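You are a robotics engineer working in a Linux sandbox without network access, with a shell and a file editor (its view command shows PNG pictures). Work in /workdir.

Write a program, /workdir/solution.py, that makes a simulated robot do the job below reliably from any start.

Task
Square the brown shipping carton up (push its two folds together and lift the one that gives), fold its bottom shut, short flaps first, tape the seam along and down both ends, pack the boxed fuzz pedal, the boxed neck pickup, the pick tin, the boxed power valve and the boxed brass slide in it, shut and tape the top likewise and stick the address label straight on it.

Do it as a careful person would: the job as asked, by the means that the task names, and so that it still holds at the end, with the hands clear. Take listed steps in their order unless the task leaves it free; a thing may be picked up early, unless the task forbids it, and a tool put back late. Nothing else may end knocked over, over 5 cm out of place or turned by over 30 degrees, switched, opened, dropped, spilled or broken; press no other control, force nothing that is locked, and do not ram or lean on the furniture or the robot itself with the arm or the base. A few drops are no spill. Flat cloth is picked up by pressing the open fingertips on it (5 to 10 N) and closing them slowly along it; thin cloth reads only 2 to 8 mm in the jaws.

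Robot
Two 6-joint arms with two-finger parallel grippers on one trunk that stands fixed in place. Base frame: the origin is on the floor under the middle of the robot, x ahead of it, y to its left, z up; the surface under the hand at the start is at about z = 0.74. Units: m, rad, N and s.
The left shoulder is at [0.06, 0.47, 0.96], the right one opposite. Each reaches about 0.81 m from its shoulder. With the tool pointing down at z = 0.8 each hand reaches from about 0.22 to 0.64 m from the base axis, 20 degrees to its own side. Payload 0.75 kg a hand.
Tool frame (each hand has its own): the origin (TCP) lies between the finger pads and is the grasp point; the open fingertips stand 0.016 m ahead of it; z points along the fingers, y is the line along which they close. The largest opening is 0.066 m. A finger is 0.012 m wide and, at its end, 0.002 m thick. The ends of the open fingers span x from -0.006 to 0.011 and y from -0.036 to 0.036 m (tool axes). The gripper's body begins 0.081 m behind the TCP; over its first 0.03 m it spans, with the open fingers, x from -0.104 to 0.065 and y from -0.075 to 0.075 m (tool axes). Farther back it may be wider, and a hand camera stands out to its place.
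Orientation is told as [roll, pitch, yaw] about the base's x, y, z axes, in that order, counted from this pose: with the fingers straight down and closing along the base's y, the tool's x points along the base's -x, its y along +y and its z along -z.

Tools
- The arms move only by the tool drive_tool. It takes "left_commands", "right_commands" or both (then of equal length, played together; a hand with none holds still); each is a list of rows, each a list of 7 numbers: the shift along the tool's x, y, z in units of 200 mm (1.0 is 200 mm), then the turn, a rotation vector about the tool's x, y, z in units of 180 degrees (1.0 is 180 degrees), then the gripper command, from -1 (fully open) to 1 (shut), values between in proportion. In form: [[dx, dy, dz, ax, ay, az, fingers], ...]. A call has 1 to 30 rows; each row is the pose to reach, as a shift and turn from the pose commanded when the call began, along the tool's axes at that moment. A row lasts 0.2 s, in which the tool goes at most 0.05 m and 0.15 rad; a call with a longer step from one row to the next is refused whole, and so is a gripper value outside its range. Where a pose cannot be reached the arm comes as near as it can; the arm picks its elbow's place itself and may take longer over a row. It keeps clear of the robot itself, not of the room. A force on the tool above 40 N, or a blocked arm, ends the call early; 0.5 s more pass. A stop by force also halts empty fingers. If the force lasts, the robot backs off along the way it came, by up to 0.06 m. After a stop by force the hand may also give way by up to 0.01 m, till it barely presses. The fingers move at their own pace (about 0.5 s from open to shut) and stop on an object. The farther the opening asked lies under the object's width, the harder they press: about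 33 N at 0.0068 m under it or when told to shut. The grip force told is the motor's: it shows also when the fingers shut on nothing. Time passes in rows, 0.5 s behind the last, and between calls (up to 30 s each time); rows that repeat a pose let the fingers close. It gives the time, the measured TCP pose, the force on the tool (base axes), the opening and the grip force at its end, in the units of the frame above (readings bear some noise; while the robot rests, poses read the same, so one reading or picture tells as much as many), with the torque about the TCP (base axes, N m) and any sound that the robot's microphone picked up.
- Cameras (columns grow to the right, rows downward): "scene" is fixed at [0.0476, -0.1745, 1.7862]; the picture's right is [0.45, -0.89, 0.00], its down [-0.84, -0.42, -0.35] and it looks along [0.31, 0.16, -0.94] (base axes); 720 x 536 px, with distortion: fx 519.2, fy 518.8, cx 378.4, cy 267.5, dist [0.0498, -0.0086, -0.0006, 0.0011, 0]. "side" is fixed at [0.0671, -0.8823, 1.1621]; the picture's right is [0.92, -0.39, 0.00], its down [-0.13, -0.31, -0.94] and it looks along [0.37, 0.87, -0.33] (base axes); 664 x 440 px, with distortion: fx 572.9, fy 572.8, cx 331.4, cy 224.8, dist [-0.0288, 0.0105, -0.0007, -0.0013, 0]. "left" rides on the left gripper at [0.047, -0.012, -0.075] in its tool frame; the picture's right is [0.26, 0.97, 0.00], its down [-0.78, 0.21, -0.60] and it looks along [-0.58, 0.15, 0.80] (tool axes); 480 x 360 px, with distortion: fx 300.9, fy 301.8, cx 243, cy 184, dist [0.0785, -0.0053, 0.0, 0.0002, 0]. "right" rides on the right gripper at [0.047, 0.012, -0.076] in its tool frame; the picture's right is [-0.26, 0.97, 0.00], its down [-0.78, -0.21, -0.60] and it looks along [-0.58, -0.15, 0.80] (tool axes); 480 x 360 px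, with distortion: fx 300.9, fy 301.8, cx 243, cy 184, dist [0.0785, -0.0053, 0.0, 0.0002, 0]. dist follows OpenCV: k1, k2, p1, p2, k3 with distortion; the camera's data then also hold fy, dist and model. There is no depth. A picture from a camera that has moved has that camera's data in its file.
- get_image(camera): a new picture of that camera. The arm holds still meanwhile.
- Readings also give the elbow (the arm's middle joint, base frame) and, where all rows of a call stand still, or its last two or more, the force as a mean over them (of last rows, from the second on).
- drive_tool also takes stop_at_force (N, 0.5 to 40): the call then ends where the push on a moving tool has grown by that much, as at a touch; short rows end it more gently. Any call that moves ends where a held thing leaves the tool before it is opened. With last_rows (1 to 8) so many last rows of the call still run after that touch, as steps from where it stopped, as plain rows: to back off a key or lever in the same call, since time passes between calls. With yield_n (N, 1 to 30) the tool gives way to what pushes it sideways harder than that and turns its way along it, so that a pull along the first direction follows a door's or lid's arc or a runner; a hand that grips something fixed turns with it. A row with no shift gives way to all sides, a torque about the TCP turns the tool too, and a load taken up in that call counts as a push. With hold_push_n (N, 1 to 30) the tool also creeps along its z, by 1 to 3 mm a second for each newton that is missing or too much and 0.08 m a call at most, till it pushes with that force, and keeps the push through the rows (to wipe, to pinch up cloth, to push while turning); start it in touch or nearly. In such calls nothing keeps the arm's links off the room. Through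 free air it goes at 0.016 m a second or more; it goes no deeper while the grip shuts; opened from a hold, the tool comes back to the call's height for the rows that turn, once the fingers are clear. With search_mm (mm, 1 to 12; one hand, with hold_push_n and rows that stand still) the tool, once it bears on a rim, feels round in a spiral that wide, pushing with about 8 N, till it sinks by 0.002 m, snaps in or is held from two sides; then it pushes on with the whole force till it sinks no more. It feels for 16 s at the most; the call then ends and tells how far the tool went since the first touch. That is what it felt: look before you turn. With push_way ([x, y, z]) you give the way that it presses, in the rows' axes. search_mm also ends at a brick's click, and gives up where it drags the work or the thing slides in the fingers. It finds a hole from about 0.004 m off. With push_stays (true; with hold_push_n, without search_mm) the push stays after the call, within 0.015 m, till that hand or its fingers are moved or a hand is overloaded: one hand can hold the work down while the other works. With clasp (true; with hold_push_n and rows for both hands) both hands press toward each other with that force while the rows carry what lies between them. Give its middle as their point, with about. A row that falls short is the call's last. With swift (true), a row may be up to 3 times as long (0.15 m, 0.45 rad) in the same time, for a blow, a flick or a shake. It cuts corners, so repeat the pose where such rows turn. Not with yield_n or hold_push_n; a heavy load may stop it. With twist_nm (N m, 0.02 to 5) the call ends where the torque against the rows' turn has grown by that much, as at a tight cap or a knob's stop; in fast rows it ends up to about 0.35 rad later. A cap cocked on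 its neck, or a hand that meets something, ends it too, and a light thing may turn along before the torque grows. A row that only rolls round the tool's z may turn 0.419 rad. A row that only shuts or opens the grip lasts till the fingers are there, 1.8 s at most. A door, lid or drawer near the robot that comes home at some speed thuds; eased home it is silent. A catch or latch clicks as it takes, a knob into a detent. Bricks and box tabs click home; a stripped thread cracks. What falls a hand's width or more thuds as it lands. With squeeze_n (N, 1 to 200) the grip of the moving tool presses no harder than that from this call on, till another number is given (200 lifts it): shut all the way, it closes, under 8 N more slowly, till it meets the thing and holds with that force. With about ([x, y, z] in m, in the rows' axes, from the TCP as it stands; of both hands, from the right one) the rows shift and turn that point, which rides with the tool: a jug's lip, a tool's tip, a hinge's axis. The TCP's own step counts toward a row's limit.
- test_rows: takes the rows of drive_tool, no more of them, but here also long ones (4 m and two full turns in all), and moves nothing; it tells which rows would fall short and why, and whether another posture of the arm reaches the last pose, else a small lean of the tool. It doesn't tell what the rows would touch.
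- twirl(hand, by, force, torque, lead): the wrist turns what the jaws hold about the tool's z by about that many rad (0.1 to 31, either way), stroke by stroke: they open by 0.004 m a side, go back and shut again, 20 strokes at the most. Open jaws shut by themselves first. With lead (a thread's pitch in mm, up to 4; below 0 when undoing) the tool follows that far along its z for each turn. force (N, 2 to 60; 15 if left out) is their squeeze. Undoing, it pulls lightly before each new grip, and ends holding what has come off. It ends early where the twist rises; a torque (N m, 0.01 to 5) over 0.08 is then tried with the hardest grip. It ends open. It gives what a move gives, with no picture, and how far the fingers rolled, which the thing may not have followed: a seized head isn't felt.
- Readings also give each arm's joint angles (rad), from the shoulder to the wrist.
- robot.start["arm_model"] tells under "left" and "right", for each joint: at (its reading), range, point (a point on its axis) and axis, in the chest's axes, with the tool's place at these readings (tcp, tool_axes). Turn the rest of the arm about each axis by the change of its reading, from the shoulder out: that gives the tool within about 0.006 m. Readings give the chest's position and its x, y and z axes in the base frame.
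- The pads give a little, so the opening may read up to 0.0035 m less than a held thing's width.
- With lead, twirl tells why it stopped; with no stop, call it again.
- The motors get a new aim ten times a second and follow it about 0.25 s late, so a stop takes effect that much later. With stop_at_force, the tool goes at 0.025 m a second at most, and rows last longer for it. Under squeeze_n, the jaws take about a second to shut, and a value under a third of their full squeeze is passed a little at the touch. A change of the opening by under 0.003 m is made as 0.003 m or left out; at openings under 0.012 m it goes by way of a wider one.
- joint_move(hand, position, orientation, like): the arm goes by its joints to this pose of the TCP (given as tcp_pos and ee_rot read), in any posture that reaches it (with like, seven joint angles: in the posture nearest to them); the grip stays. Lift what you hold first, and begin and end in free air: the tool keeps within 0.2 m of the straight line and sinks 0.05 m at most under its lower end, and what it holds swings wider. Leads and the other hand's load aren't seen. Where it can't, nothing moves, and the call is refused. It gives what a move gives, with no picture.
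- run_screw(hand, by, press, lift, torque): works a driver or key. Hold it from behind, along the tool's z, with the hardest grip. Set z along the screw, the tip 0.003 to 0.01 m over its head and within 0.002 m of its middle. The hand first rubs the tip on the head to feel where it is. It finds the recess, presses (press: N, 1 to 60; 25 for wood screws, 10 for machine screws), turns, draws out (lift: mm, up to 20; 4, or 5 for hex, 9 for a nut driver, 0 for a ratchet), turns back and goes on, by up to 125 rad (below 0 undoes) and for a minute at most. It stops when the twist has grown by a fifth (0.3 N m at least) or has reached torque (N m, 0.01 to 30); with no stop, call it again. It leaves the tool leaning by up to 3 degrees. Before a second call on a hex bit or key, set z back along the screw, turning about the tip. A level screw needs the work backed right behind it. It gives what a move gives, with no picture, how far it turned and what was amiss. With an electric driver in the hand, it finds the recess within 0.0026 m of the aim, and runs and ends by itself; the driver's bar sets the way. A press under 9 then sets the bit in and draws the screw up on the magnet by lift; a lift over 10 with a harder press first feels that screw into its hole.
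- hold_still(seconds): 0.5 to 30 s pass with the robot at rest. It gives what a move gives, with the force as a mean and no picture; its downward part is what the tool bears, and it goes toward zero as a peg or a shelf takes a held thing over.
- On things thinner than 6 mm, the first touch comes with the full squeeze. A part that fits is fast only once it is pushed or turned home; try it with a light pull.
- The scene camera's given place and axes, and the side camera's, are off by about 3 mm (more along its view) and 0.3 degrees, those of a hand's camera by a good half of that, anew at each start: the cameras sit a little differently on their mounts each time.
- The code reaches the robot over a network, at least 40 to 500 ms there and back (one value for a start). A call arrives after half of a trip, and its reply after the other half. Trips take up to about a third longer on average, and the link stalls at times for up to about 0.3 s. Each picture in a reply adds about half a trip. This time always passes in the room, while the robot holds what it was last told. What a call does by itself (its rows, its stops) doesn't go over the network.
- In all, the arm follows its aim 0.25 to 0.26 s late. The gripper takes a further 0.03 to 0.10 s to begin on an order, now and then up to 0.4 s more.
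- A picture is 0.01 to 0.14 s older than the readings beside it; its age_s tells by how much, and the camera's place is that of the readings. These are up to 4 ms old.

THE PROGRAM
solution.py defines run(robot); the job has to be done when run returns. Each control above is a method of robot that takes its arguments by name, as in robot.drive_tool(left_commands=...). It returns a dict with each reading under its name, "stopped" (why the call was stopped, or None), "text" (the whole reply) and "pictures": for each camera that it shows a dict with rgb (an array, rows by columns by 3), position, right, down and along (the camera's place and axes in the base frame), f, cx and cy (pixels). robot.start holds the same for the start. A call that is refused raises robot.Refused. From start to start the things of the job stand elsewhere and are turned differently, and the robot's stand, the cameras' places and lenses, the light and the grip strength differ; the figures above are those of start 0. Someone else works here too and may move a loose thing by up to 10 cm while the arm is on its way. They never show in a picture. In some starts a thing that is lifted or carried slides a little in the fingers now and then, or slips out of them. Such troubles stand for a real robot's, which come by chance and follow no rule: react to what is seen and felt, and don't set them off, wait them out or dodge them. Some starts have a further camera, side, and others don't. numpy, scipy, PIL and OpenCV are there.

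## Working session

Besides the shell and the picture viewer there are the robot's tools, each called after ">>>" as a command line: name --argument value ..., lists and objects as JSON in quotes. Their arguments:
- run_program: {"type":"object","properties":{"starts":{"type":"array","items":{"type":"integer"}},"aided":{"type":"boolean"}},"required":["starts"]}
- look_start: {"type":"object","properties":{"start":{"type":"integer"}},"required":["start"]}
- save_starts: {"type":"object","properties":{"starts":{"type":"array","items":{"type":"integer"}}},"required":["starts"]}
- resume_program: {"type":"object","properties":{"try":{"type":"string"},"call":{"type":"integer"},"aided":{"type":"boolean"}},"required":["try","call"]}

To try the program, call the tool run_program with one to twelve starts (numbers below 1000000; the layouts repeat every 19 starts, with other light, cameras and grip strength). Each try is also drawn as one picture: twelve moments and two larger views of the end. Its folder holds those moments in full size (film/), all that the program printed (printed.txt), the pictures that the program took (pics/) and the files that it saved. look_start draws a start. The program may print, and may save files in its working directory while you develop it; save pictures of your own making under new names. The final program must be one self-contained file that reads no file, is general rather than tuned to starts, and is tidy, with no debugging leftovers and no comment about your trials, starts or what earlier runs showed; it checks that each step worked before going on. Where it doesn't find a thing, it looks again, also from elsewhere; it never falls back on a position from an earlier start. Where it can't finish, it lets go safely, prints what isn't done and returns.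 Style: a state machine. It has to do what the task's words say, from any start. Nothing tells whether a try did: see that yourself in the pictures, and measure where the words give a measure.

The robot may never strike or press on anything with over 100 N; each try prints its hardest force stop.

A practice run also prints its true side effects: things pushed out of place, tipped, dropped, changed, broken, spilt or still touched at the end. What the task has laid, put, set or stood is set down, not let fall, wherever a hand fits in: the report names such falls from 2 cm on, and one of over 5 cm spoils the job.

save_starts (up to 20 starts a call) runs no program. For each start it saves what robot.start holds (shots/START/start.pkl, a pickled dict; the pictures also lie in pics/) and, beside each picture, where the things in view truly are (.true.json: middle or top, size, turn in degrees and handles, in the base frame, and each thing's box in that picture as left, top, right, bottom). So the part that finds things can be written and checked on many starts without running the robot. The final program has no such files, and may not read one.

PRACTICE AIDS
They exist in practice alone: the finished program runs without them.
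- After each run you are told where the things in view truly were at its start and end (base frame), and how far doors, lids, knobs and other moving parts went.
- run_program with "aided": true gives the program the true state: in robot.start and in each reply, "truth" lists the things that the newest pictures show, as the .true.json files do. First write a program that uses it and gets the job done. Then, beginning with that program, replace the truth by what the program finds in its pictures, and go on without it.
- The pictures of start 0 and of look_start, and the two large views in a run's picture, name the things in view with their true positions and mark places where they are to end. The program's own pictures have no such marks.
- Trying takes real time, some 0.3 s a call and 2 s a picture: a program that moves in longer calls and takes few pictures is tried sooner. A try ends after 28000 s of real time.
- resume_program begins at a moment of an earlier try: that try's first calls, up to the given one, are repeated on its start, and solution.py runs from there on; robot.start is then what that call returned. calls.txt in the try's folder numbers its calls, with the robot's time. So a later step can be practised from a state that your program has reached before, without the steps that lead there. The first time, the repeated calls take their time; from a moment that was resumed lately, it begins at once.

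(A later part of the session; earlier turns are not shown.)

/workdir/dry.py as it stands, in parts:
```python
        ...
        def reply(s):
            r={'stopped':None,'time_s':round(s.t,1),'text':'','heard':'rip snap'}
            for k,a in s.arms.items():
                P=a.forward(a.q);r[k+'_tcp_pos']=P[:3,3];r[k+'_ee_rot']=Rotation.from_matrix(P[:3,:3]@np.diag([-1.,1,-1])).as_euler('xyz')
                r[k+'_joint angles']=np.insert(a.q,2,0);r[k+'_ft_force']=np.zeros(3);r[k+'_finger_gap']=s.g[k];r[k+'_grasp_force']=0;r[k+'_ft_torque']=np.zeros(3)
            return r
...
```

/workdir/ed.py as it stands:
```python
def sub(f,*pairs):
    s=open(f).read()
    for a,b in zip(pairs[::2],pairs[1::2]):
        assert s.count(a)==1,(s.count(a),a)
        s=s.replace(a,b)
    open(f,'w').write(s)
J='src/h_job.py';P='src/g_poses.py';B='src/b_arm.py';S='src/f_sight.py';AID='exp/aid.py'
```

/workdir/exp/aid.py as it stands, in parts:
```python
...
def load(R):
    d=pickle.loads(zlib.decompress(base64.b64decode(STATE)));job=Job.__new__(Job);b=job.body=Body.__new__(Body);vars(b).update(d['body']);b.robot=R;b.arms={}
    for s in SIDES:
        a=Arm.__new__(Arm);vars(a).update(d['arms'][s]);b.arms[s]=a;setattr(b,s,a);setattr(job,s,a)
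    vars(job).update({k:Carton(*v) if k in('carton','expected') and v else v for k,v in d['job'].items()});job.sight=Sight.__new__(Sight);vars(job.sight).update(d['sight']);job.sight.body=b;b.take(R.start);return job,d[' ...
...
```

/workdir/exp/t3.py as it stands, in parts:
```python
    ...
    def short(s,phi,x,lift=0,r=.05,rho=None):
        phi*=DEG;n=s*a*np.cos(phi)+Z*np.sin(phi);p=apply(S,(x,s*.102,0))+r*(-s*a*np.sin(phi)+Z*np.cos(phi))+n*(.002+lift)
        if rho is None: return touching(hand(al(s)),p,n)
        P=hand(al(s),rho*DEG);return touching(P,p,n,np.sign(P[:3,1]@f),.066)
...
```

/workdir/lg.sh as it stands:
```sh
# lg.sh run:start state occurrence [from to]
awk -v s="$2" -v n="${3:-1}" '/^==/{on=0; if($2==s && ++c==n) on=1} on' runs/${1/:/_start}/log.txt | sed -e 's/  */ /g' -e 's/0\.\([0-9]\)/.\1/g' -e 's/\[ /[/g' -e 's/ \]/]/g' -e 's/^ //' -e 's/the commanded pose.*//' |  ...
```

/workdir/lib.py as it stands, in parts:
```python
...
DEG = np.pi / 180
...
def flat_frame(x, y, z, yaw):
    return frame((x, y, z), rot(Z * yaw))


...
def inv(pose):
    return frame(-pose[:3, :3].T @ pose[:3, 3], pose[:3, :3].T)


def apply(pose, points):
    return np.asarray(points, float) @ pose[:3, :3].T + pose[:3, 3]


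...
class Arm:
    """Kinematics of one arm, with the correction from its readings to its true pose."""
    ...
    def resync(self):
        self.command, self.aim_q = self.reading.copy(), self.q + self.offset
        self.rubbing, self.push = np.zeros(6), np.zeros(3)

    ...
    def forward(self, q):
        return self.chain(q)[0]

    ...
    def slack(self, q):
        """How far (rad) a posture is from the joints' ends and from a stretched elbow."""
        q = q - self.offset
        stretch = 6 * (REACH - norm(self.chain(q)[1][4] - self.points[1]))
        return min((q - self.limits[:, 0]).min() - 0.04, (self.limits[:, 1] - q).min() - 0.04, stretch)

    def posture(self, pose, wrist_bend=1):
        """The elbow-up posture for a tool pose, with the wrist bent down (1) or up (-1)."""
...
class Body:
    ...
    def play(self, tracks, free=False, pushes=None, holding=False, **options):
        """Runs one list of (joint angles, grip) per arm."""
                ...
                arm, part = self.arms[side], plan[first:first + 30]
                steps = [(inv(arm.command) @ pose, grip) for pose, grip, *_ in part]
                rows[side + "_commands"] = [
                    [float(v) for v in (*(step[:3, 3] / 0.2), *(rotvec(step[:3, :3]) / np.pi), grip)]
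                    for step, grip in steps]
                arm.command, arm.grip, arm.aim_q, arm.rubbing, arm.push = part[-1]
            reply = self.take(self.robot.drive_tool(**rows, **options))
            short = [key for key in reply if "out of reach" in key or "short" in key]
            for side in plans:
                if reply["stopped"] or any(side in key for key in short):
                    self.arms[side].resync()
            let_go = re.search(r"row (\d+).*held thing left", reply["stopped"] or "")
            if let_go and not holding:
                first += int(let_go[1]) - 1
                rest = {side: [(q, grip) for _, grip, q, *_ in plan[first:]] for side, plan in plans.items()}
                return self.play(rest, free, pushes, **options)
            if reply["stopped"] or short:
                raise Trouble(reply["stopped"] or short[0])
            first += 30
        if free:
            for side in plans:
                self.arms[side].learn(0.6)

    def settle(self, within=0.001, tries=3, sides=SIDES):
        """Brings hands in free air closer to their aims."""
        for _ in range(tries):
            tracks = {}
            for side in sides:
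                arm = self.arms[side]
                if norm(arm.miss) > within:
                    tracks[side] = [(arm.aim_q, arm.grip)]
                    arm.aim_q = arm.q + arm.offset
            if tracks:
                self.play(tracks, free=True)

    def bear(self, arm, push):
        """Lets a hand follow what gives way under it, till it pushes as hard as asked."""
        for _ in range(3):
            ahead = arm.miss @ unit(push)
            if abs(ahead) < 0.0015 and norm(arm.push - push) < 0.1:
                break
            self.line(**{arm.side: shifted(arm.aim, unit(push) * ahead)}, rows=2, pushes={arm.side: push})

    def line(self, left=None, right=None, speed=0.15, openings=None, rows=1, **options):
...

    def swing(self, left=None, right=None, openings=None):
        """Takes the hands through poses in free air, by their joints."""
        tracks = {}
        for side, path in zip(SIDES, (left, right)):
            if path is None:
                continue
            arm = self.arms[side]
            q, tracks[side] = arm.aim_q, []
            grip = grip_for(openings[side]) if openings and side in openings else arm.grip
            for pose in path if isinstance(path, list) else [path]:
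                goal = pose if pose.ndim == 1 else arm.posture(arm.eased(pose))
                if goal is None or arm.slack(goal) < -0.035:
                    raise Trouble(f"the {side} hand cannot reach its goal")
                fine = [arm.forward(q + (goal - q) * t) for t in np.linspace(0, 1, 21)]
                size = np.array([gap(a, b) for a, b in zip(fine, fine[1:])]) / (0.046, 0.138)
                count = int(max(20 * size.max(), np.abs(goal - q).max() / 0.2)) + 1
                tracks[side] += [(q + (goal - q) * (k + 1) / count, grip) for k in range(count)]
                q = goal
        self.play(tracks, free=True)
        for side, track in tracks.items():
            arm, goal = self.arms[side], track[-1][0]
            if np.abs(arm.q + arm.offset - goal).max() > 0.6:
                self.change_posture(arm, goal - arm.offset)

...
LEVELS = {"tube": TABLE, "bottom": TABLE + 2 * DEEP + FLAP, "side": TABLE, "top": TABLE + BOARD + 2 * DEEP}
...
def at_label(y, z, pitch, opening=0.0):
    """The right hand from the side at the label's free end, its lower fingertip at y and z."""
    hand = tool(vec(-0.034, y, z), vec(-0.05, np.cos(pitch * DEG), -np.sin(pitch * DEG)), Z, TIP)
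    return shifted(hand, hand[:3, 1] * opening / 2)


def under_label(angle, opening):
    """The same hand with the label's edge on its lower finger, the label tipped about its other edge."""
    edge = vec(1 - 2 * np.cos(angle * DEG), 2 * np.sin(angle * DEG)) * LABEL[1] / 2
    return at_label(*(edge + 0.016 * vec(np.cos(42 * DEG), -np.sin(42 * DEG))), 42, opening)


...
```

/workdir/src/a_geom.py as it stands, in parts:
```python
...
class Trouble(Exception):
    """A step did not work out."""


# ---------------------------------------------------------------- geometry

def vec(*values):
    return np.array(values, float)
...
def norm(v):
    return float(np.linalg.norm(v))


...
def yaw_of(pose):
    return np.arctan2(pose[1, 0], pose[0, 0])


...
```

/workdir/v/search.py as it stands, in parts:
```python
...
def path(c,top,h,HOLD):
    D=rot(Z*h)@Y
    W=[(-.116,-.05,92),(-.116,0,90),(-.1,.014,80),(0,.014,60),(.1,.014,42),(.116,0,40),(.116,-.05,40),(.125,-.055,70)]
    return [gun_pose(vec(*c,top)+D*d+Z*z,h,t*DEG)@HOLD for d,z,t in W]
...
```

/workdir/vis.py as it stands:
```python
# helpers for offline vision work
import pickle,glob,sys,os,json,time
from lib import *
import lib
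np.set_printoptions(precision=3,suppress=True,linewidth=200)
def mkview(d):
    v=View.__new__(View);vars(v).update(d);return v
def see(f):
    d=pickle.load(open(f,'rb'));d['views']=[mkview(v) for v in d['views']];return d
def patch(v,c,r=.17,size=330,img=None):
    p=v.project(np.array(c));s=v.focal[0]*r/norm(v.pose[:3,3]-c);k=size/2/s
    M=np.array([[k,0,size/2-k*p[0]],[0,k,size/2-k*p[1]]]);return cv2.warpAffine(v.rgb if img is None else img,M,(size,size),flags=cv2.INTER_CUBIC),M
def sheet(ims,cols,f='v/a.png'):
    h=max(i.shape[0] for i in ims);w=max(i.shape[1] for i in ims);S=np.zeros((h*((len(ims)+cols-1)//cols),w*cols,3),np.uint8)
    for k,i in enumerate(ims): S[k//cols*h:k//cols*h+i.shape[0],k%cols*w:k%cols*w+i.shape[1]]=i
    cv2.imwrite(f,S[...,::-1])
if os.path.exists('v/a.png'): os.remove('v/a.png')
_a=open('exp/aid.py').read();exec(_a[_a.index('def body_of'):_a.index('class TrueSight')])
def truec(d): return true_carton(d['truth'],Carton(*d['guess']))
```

View /workdir/v/a.png

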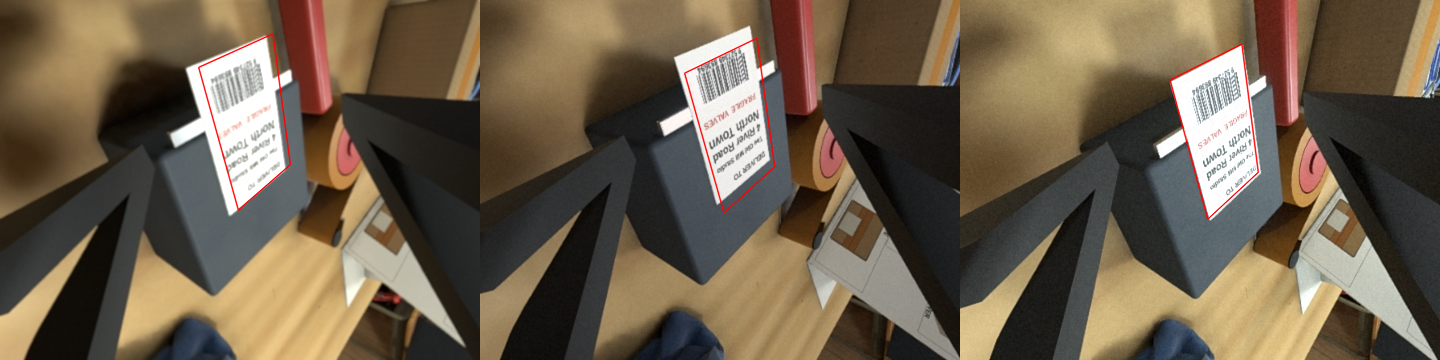

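```bash
cd /workdir && python3 - <<'E'
from vis import *
st=pickle.load(open('shots/0/start.pkl','rb'))
arm=Arm(st,'right')
for yaw in (55,59,62,65,68,71):
  for (x,y) in ((.38,0),(.38,-.03),(.42,0),(.38,-.06),(.42,.045)):
    stand=flat_frame(x,y,LEVELS['top'],yaw*DEG)
    place = stand @ flat_frame(-0.036, 0, 0.001, -90 * DEG)
    hand = place @ at_label(-0.014, 0.003, 10)
    out=[]
    for b in (1,-1):
        q=arm.posture(hand,b); out.append(None if q is None else ((q/DEG).round().astype(int),round(arm.slack(q),2)))
    print(yaw,x,y,out)
lab=flat_frame(.362,-.35,.815,0)
print(arm.posture(lab@under_label(0,.036))/DEG, arm.posture(lab@under_label(42,0))/DEG, arm.limits/DEG)
E
```

```text
55 0.38 0 [(array([  61,   35,  128, -177,   63,  -91]), np.float64(-0.07)), (array([ 61,  35, 128,   3, -63,  89]), np.float64(0.57))]
55 0.38 -0.03 [(array([ 58,  33, 134, 180,  67, -90]), np.float64(-0.12)), (array([ 58,  33, 134,   0, -67,  90]), np.float64(0.6))]
55 0.42 0 [(array([ 55,  36, 123, 176,  60, -89]), np.float64(-0.06)), (array([ 55,  36, 123,  -4, -60,  91]), np.float64(0.55))]
55 0.38 -0.06 [(array([ 54,  32, 139, 176,  71, -89]), np.float64(-0.06)), (array([ 54,  32, 139,  -4, -71,  91]), np.float64(0.55))]
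55 0.42 0.045 [(array([  59,   39,  115, -179,   54,  -90]), np.float64(-0.11)), (array([ 59,  39, 115,   1, -54,  90]), np.float64(0.5))]
59 0.38 0 [(array([ 57,  35, 129, 175,  63, -89]), np.float64(-0.04)), (array([ 57,  35, 129,  -5, -63,  91]), np.float64(0.58))]
59 0.38 -0.03 [(array([ 54,  33, 134, 172,  67, -88]), np.float64(0.02)), (array([ 54,  33, 134,  -9, -67,  92]), np.float64(0.6))]
59 0.42 0 [(array([ 51,  36, 124, 168,  60, -86]), np.float64(0.08)), (array([ 51,  36, 124, -12, -60,  94]), np.float64(0.55))]
59 0.38 -0.06 [(array([ 50,  32, 139, 168,  71, -88]), np.float64(0.09)), (array([ 50,  32, 139, -12, -71,  92]), np.float64(0.55))]
59 0.42 0.045 [(array([ 56,  39, 115, 173,  54, -87]), np.float64(0.0)), (array([ 56,  39, 115,  -7, -54,  93]), np.float64(0.5))]
62 0.38 0 [(array([ 55,  35, 129, 169,  64, -87]), np.float64(0.07)), (array([ 55,  35, 129, -11, -64,  93]), np.float64(0.58))]
62 0.38 -0.03 [(array([ 51,  33, 134, 165,  67, -87]), np.float64(0.13)), (array([ 51,  33, 134, -15, -67,  93]), np.float64(0.6))]
62 0.42 0 [(array([ 49,  36, 123, 162,  60, -84]), np.float64(0.19)), (array([ 49,  36, 123, -18, -60,  96]), np.float64(0.55))]
62 0.38 -0.06 [(array([ 47,  32, 138, 161,  71, -87]), np.float64(0.2)), (array([ 47,  32, 138, -19, -71,  93]), np.float64(0.55))]
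62 0.42 0.045 [(array([ 54,  39, 115, 166,  55, -84]), np.float64(0.11)), (array([ 54,  39, 115, -14, -55,  96]), np.float64(0.5))]
65 0.38 0 [(array([ 52,  35, 128, 163,  64, -85]), np.float64(0.18)), (array([ 52,  35, 128, -17, -64,  95]), np.float64(0.58))]
65 0.38 -0.03 [(array([ 48,  33, 133, 159,  68, -85]), np.float64(0.24)), (array([ 48,  33, 133, -21, -68,  95]), np.float64(0.6))]
65 0.42 0 [(array([ 47,  36, 123, 156,  61, -82]), np.float64(0.29)), (array([ 47,  36, 123, -24, -61,  98]), np.float64(0.55))]
65 0.38 -0.06 [(array([ 44,  32, 138, 155,  71, -86]), np.float64(0.31)), (array([ 44,  32, 138, -25, -71,  94]), np.float64(0.55))]
65 0.42 0.045 [(array([ 52,  39, 115, 160,  55, -81]), np.float64(0.22)), (array([ 52,  39, 115, -20, -55,  99]), np.float64(0.5))]
68 0.38 0 [(array([ 50,  35, 128, 157,  64, -83]), np.float64(0.28)), (array([ 50,  35, 128, -23, -64,  97]), np.float64(0.57))]
68 0.38 -0.03 [(array([ 46,  34, 133, 153,  68, -84]), np.float64(0.34)), (array([ 46,  34, 133, -27, -68,  96]), np.float64(0.6))]
68 0.42 0 [(array([ 44,  37, 122, 150,  61, -79]), np.float64(0.4)), (array([ 44,  37, 122, -30, -61, 101]), np.float64(0.54))]
68 0.38 -0.06 [(array([ 41,  33, 137, 149,  71, -85]), np.float64(0.42)), (array([ 41,  33, 137, -31, -71,  95]), np.float64(0.55))]
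68 0.42 0.045 [(array([ 49,  39, 114, 154,  56, -79]), np.float64(0.33)), (array([ 49,  39, 114, -26, -56, 101]), np.float64(0.5))]
71 0.38 0 [(array([ 47,  35, 127, 151,  64, -81]), np.float64(0.39)), (array([ 47,  35, 127, -30, -64,  99]), np.float64(0.57))]
71 0.38 -0.03 [(array([ 43,  34, 132, 147,  68, -82]), np.float64(0.45)), (array([ 43,  34, 132, -33, -68,  98]), np.float64(0.59))]
71 0.42 0 [(array([ 42,  37, 121, 144,  62, -77]), np.float64(0.5)), (array([ 42,  37, 121, -36, -62, 103]), np.float64(0.53))]
71 0.38 -0.06 [(array([ 39,  33, 136, 143,  71, -83]), np.float64(0.52)), (array([ 39,  33, 136, -37, -71,  97]), np.float64(0.56))]
71 0.42 0.045 [(array([ 47,  40, 113, 148,  56, -76]), np.float64(0.43)), (array([ 47,  40, 113, -32, -56, 104]), np.float64(0.49))]
[ -9.437  17.149 135.776  57.73   58.87  -58.852] [ -8.727  11.912 135.409  55.56   61.658 -53.238] [[-175.  175.]
 [-104.   70.]
 [   2.  178.]
 [-175.  175.]
 [-105.  126.]
 [-175.  175.]]
```

```bash
cd /workdir && bash lg.sh 090:22 pack 5 | cut -c1-110; bash lg.sh 090:29 pack 5 | cut -c1-110;  bash lg.sh 090:29 pack 6 | cut -c1-110; bash lg.sh 090:19 pack 4 | cut -c1-110
```

```text
== 578.3
389 pack:1208 | l[.347 .398 .847] e[3 -4 1] F[1 1 2] g.0660 
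391 pack:1210 | l[.349 .371 .79] e[-1 -1 0] F[-3 1 2] g.0660 
392 pack:1211 | l[.35 .37 .79] e[0 -2 0] F[-3 1 1] g.0660 
393 pack:1211 | l[.349 .373 .79] e[-1 1 0] F[-3 0 0] g.0660 
394 pack:1211 | l[.35 .371 .789] e[0 -1 -1] F[-1 0 0] g.0660 
395 pack:1212 | l[.349 .372 .751] e[-1 0 1] F[2 0 2] g.0660 
396 pack:1213 | l[.35 .372 .751] e[0 0 1] F[-3 1 2] g.0660 
397 pack:1214 | l[.351 .372 .75] e[1 0 0] F[-1 2 1] g.0395 
398 pack:1218 | l[.348 .372 .828] e[-2 0 -2] F[0 1 -2] g.0185 
399 pack:1222 | l[.361 .088 .93] e[-1 6 -6] F[-4 5 -2] g.0000 
400 pack:1223 | l[.379 .086 .849] e[3 2 -4] F[-4 5 0] g.0000 
401 pack:1224 | l[.378 .083 .803] e[2 -1 0] F[0 0 2] g.0000 
402 pack:1226 | l[.376 .082 .802] e[0 -2 -1] F[-1 0 6] g.0542 
403 pack:1228 | l[.362 .08 .933] e[0 -3 -2] F[4 -6 -1] g.0545 
== 615.8
433 pack:1208 | l[.346 .449 .847] e[0 -2 2] F[-1 0 2] g.0660 
435 pack:1210 | l[.35 .423 .791] e[0 1 1] F[1 1 2] g.0660 
436 pack:1211 | l[.349 .421 .79] e[-1 -1 0] F[-3 0 2] g.0660 
437 pack:1211 | l[.352 .422 .79] e[2 0 0] F[-3 1 2] g.0660 
438 pack:1211 | l[.35 .42 .789] e[0 -2 -1] F[4 -1 -2] g.0660 
439 pack:1212 | l[.351 .422 .75] e[1 0 0] F[1 0 2] g.0660 
440 pack:1214 | l[.348 .422 .749] e[-2 0 -1] F[-2 0 2] g.0273 
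TROUBLE tin is not in the grip [('pack', 1216)]
@ leftT=1 leftW=87 | [.421, .054, .792] -95.0 90
== 637.7
453 pack:1208 | l[.338 .385 .846] e[-1 -1 0] F[1 0 1] g.0660 
455 pack:1210 | l[.345 .356 .789] e[2 -1 -1] F[-3 2 2] g.0660 
456 pack:1211 | l[.344 .356 .789] e[1 -1 -1] F[2 -2 -2] g.0660 
457 pack:1211 | l[.343 .356 .789] e[0 -1 -1] F[3 -2 -2] g.0660 
458 pack:1211 | l[.342 .358 .79] e[-1 1 0] F[3 0 -2] g.0660 
459 pack:1212 | l[.343 .357 .752] e[0 0 2] F[0 0 2] g.0660 
460 pack:1213 | l[.342 .357 .75] e[-1 0 0] F[-2 0 1] g.0660 
461 pack:1214 | l[.343 .358 .749] e[0 1 -1] F[-1 0 2] g.0453 
462 pack:1218 | l[.344 .358 .828] e[1 1 -2] F[0 0 -2] g.0453 
463 pack:1222 | l[.361 .08 .93] e[-4 2 -5] F[-3 4 -1] g.0453 
464 pack:1223 | l[.381 .081 .85] e[1 2 -3] F[-4 5 0] g.0453 
465 pack:1224 | l[.377 .077 .805] e[-2 -2 2] F[-3 2 4] g.0453 
466 pack:1226 | l[.377 .076 .804] e[-2 -3 1] F[-2 0 4] g.0549 
467 pack:1228 | l[.366 .079 .936] e[1 0 1] F[4 -5 0] g.0555 
== 624.6
401 pack:1208 | l[.375 .254 .865] e[-2 -3 0] F[-4 2 -1] g.0659 
403 pack:1210 | l[.395 .259 .808] e[0 0 2] F[-5 1 0] g.0540 
404 pack:1211 | l[.397 .259 .807] e[2 0 1] F[0 0 1] g.0540 
405 pack:1211 | l[.395 .259 .806] e[0 0 0] F[1 -1 0] g.0540 
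406 pack:1212 | l[.395 .257 .766] e[0 -2 0] F[1 0 1] g.0540 
407 pack:1213 | l[.396 .259 .765] e[1 0 -1] F[1 -1 -1] g.0540 
408 pack:1214 | l[.395 .259 .765] e[0 0 -1] F[2 -2 0] g.0353 
409 pack:1218 | l[.394 .261 .844] e[-1 2 -2] F[-2 0 -3] g.0353 
410 pack:1222 | l[.323 .292 .944] e[6 196 -7] F[0 0 1] g.0079 thud stopped in row 13 (left hand): the held thi
411 pack:1222 | l[.316 .097 .949] e[-1 1 -3] F[-4 4 -1] g.0004 
412 pack:1223 | l[.305 .1 .851] e[2 0 0] F[1 0 2] g.0004 
413 pack:1224 | l[.305 .098 .803] e[2 -1 2] F[0 0 3] g.0004 
414 pack:1226 | l[.306 .099 .802] e[2 -1 1] F[2 0 5] g.0446 
415 pack:1228 | l[.318 .096 .948] e[1 0 -3] F[0 -1 -2] g.0450 
```

```bash
cd /workdir && ls runs/090_start19 | grep -v "^see\|^st_"; cat runs/090_start19/printed.txt | cut -c1-300 | head; grep -h "thud\|held thing" runs/090_start*/log.txt runs/078*/log.txt | cut -c1-170 | awk '{print $3}' | sort | uniq -c; grep "thud" runs/090_start*/log.txt | cut -c1-200
```

```text
calls.txt
film
film.png
log.txt
pics
printed.txt
solution.py
TROUBLE the carton does not open [('square', 874)]
  @ 71  backW=178 leftW=2 rightW=2 | [0.329, 0.088, 0.742] -91.0 0
TROUBLE stopped in row 2 (right hand): the force on the tool passed its limit at 42 N (the readings are from after the stop); the commanded pose is now the measured one [('label', 1254), ('line', 361)]
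  @ 642  backB=90 backT=90 backW=92 frontT=90 leftB=90 leftT=90 leftW=88 rightT=90 | [0.41, 0.067, 0.792] -26.0 90
TROUBLE stopped in row 1 (right hand): the force on the tool passed its limit at 47 N (the readings are from after the stop); the commanded pose is now the measured one [('label', 1253), ('settle', 327)]
  @ 662  backB=90 backT=90 backW=92 frontT=90 leftT=90 leftW=88 rightT=90 | [0.41, 0.067, 0.792] -26.0 90
TROUBLE the right hand cannot reach along its way [('label', 1273), ('line', 359)]
  @ 692  backB=90 backT=90 backW=92 frontT=90 leftT=90 leftW=88 rightT=90 rightW=88 | [0.41, 0.067, 0.792] -26.0 90
      4 fold_long:1026
      1 fold_short:1004
      4 fold_short:1005
      1 fold_short:962
      4 fold_short:965
      1 fold_short:966
      3 fork_near_flap:1015
      1 fork_near_flap:975
      1 in
      1 pack:1218
      1 pack:1222
runs/090_start19/log.txt:410  642.1 pack:1222 | l[0.323 0.292 0.944] e[  6 196  -7] F[0 0 1] g0.0079 thud stopped in row 13 (left hand): the held thing left the tool; the commanded pose is now the mea
```

```bash
cd /workdir && python3 - <<'E'
from ed import *
sub(B,'''    def swing(self, left=None, right=None, openings=None):''','''    def swing(self, left=None, right=None, openings=None, **options):''',
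'''        self.play(tracks, free=True)
        for side, track in tracks.items():
            arm, goal = self.arms[side], track[-1][0]
            if np.abs(arm.q + arm.offset - goal).max() > 0.6:
                self.change_posture(arm, goal - arm.offset)

    def change_posture(self, arm, q):
        """Turns the wrist over where the arm has come to its goal in the other posture."""
        pose = arm.forward(q)
''','''        with contextlib.suppress(OutOfReach):
            self.play(tracks, free=True, **options)
        for side, track in tracks.items():
            arm, (goal, grip) = self.arms[side], track[-1]
            if np.abs(arm.q + arm.offset - goal).max() > 0.6 or np.any(arm.aim_q != goal):
                self.change_posture(arm, goal - arm.offset)
                self.play({side: [(goal, grip)] * 2}, free=True, **options)

    def change_posture(self, arm, q):
        """Takes an arm to a posture that it did not find by itself along the rows."""
        pose = arm.forward(q)
''',
'''            for side in plans:
                if reply["stopped"] or any(side in key for key in short):
                    self.arms[side].resync()
''','''            for side in plans:
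                if reply["stopped"] or any(side in key for key in short):
                    self.arms[side].resync()
''',
'''            if reply["stopped"] or short:
                raise Trouble(reply["stopped"] or short[0])
''','''            if reply["stopped"]:
                raise Trouble(reply["stopped"])
            if short:
                raise OutOfReach(short[0])
''',
'''                if norm(arm.miss) > within:
''','''                if norm(arm.force) > 22 and norm(arm.miss) > within:
                    raise Trouble(f"the {side} hand is blocked")
                if norm(arm.miss) > within:
''')
sub('src/a_geom.py','''    """A step did not work out."""
''','''    """A step did not work out."""


class OutOfReach(Trouble):
    """An arm fell short of its rows."""
''')
E
grep -n "out of reach" -B2 -A1 runs/090_start31/log.txt | cut -c1-250 | head -20; grep -h "out of reach" runs/090_start31/calls.txt | head -3; python3 - <<'E'
import sys; sys.path.insert(0,'/workdir')
from vis import *
import collections
fs=sorted(glob.glob('runs/090_start34/see*carton*'))
ims=[]
for f in fs:
    d=see(f);c=truec(d);print(os.path.basename(f),c.stance,c.pose[:2,3],round(yaw_of(c.pose)/DEG),round(c.rack),np.round(c.flaps))
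E
```

```text
269-== inspect 528.3
270-291  531.4 watch:743 | l[0.537 0.333 1.019] e[181  61  33] F[ 2  2 -3] g0.0660 | r[ 0.521 -0.318  1.025] e[192 -53  37] F[ 0 -2 -2] g0.0658  
271:TROUBLE right hand out of reach, approached as far as the arm can [('inspect', 766), ('watch', 743)]
272-  @ 293   | [0.373, -0.001, 0.742] -90.0 0
--
280-== inspect 544.2
281-300  547.3 watch:743 | l[0.355 0.272 0.991] e[-1  0  6] F[-3  2 -1] g0.0660 | r[ 0.509 -0.461  1.084] e[ 180 -196   96] F[-4 -2 -1] g0.0658  
282:TROUBLE right hand out of reach, approached as far as the arm can [('inspect', 766), ('watch', 743)]
283-  @ 302  backB=90 backT=1 backW=92 leftB=90 leftW=88 | [0.373, -0.001, 0.742] -90.0 0
--
292-== set_upright 559.8
293-311  565.8 tip_over:904 | l[0.601 0.313 1.073] e[ 95 130 -30] F[-3  1  0] g0.0458 | r[ 0.585 -0.305  1.078] e[  85 -120  -27] F[-5 -3  0] g0.0437  
294:TROUBLE right hand out of reach, approached as far as the arm can [('set_upright', 934), ('tip_over', 904)]
295-  @ 313   | [0.373, -0.001, 0.742] -90.0 0
see_00441_carton.pkl tube [ 0.303 -0.049] 28 2 [0 0 0 0]
see_00580_carton.pkl tube [ 0.322 -0.035] 2 2 [0 0 0 0]
see_01050_carton.pkl tube [ 0.318 -0.068] 1 78 [0 0 0 0]
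see_01389_carton.pkl bottom [0.373 0.003] -1 90 [ 0.  0.  0. -0.]
see_01918_carton.pkl bottom [0.377 0.001] -3 87 [43. -0. 88. 83.]
see_02372_carton.pkl bottom [ 0.372 -0.003] -7 88 [52. 45. 89. 88.]
see_02584_carton.pkl bottom [0.379 0.001] 66 87 [52. 44. 89. 88.]
see_03973_carton.pkl bottom [0.378 0.003] 67 87 [90. 90. 90. 90.]
see_05440_carton.pkl bottom [0.381 0.   ] 68 87 [90. 90. 90. 90.]
see_05654_carton.pkl bottom [0.378 0.002] 4 87 [90. 90. 90. 90.]
see_05991_carton.pkl side [0.381 0.006] 0 87 [0 0 0 0]
see_06331_carton.pkl top [0.338 0.047] 0 93 [ 1.  1.  0. -0.]
see_06542_carton.pkl top [0.335 0.043] 0 93 [-30. -33.   0.  -0.]
see_06796_carton.pkl top [0.328 0.039] -4 93 [-30. -33.   0.  -0.]
see_07121_carton.pkl top [0.322 0.04 ] -5 93 [-30. -33.   0.  -0.]
see_07367_carton.pkl top [0.328 0.04 ] -6 93 [-30. -33.   0.  -0.]
see_07627_carton.pkl top [0.328 0.04 ] -6 93 [-30. -33.   1.  -0.]
see_07884_carton.pkl top [0.328 0.04 ] -6 93 [-30. -33.   1.  -0.]
see_08175_carton.pkl top [0.327 0.038] -7 93 [-30. -33.   1.  -0.]
see_08430_carton.pkl top [0.329 0.038] -7 93 [-30. -33.   1.  -0.]
see_08982_carton.pkl top [0.319 0.065] -1 93 [ 44. -33.  84.  88.]
see_09164_carton.pkl top [0.329 0.037] -6 93 [ 43. -26.  83.  88.]
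see_09570_carton.pkl top [0.329 0.036] -6 93 [53. 44. 88. 89.]
see_09778_carton.pkl top [0.383 0.   ] 63 93 [53. 44. 88. 89.]
see_11336_carton.pkl top [ 0.383 -0.001] 63 93 [90. 90. 90. 90.]
see_11972_carton.pkl top [ 0.383 -0.001] 63 93 [90. 90. 90. 90.]
```

```bash
cd /workdir && python3 - <<'E'
from vis import *
ims=[]
for n in ['00441','01050','01389','02372','05991','06796']:
    d=see('runs/090_start34/see_%s_carton.pkl'%n);c=truec(d)
    for v in d['views']:
        ims.append(cv2.resize(v.rgb,(400,300),interpolation=cv2.INTER_AREA) if v.camera!='scene' else patch(v,c.pose[:3,3],.3,300)[0])
S=[np.hstack(ims[k:k+3]) for k in range(0,len(ims),3)]
sheet(S,1)
E
```

```text
(no output)
```

View /workdir/v/a.png

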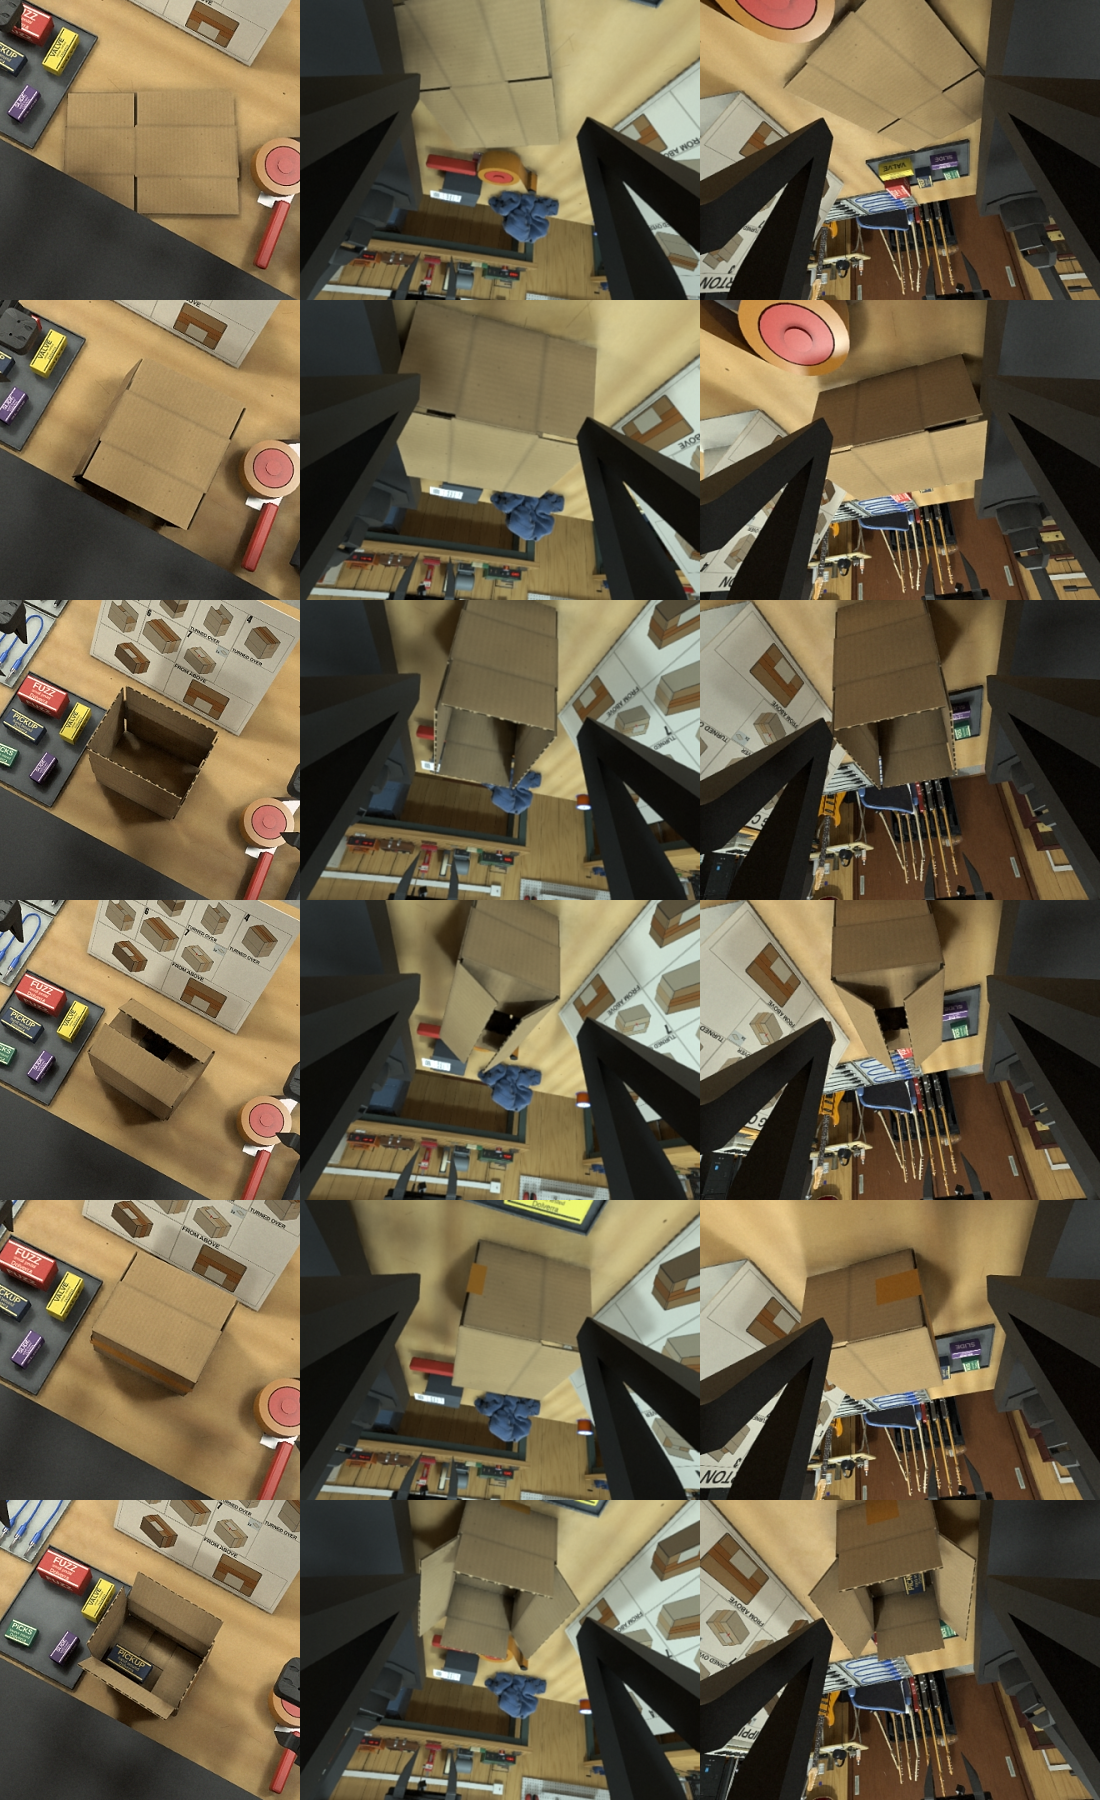

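```bash
cd /workdir && python3 - <<'E'
from vis import *
import collections
for n in ['00580','01050','01389','02372','05991','06331','06796']:
    d=see('runs/090_start34/see_%s_carton.pkl'%n);c=truec(d);print(n,c.stance,round(c.rack),c.flaps)
    for k,o in d['truth'].items():
        if k.startswith('c ') and 'centre' in o and n in('00580','01389','06331','05991'): print('   ',k,apply(inv(c.pose),o['centre']).round(3),o.get('size'),o.get('now'),o.get('foot_top_z'))
d=see('runs/090_start34/see_survey.pkl')
for k,o in d['truth'].items():
    if not k.startswith('c'): print(k,o.get('centre'),o.get('size'),o.get('yaw'),o.get('foot_top_z'))
E
```

```text
00580 tube 2 (0, 0, 0, 0)
    c right bottom flap [-0.081 -0.098  0.004] None -0.0 None
    c left wall [0.    0.102 0.008] None 2.0 None
    c right wall [ 0.001 -0.098  0.004] None 2.0 None
    c back bottom flap [-0.085 -0.068  0.011] None 0.0 None
    c left bottom flap [-0.083  0.102  0.008] None 0.0 None
    c back wall [ 0.001 -0.068  0.011] None 178.0 None
01050 tube 78 (0, 0, 0, 0)
01389 bottom 90 (0.0, 0.0, 0.0, -0.0)
    c left bottom flap [-0.001  0.102  0.032] None 0.0 None
    c right bottom flap [-0.    -0.102  0.032] None -0.0 None
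    c left wall [-0.001  0.102 -0.051] None 89.6 None
    c right wall [ 0.001 -0.102 -0.051] None 89.6 None
    c front bottom flap [-0.072  0.001  0.036] None 0.0 None
    c back bottom flap [0.072 0.    0.036] None 0.0 None
    c left top flap [-0.001  0.102 -0.133] None 0.0 None
02372 bottom 88 (52.5, 44.6, 88.6, 88.4)
05991 side 87 (0, 0, 0, 0)
    c left wall [0.    0.102 0.074] None 87.3 None
    c right wall [ 0.    -0.102  0.074] None 87.3 None
    c left top flap [0.082 0.102 0.074] None 0.0 None
    c right bottom flap [-0.047 -0.067  0.075] None 89.9 None
    c left bottom flap [-0.047  0.066  0.072] None 89.9 None
06331 top 93 (1.4, 0.8, 0.0, -0.0)
    c left top flap [-0.     0.102  0.031] None 0.0 None
    c right top flap [-0.    -0.102  0.031] None -0.0 None
    c back top flap [-0.071 -0.003  0.035] None 1.4 None
    c left wall [-0.     0.102 -0.052] None 87.3 None
    c right wall [-0.    -0.102 -0.052] None 87.3 None
    c front top flap [0.071 0.003 0.035] None 0.8 None
06796 top 93 (-30.2, -33.2, 0.0, -0.0)
boxed fuzz pedal [0.415, 0.307, 0.768] [0.105, 0.054, 0.048] -88.0 [0.744, 0.792]
boxed neck pickup [0.332, 0.312, 0.759] [0.092, 0.044, 0.03] -93.0 [0.744, 0.774]
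pick tin [0.25, 0.322, 0.754] [0.062, 0.046, 0.02] -85.0 [0.744, 0.764]
boxed power valve [0.395, 0.209, 0.762] [0.088, 0.036, 0.036] 1.0 [0.744, 0.78]
boxed brass slide [0.265, 0.22, 0.759] [0.07, 0.03, 0.03] -4.0 [0.744, 0.774]
address label [0.262, -0.45, 0.815] [0.06, 0.09, 0.0] -90.0 [0.814, 0.816]
label feeder [0.3, -0.45, 0.777] [0.12, 0.118, 0.075] -90.0 [0.74, 0.815]
patch plug [0.448, 0.416, 0.75] [0.013, 0.013, 0.074] -90.0 [0.744, 0.757]
blue tour t-shirt [0.541, -0.587, 0.786] None None None
red tape gun [0.351, -0.294, 0.769] [0.307, 0.125, 0.058] 3.0 [0.74, 0.798]
order tray [0.33, 0.272, 0.746] [0.22, 0.27, 0.012] -90.0 [0.74, 0.752]
patch lead [0.547, 0.436, 0.747] None None None
```

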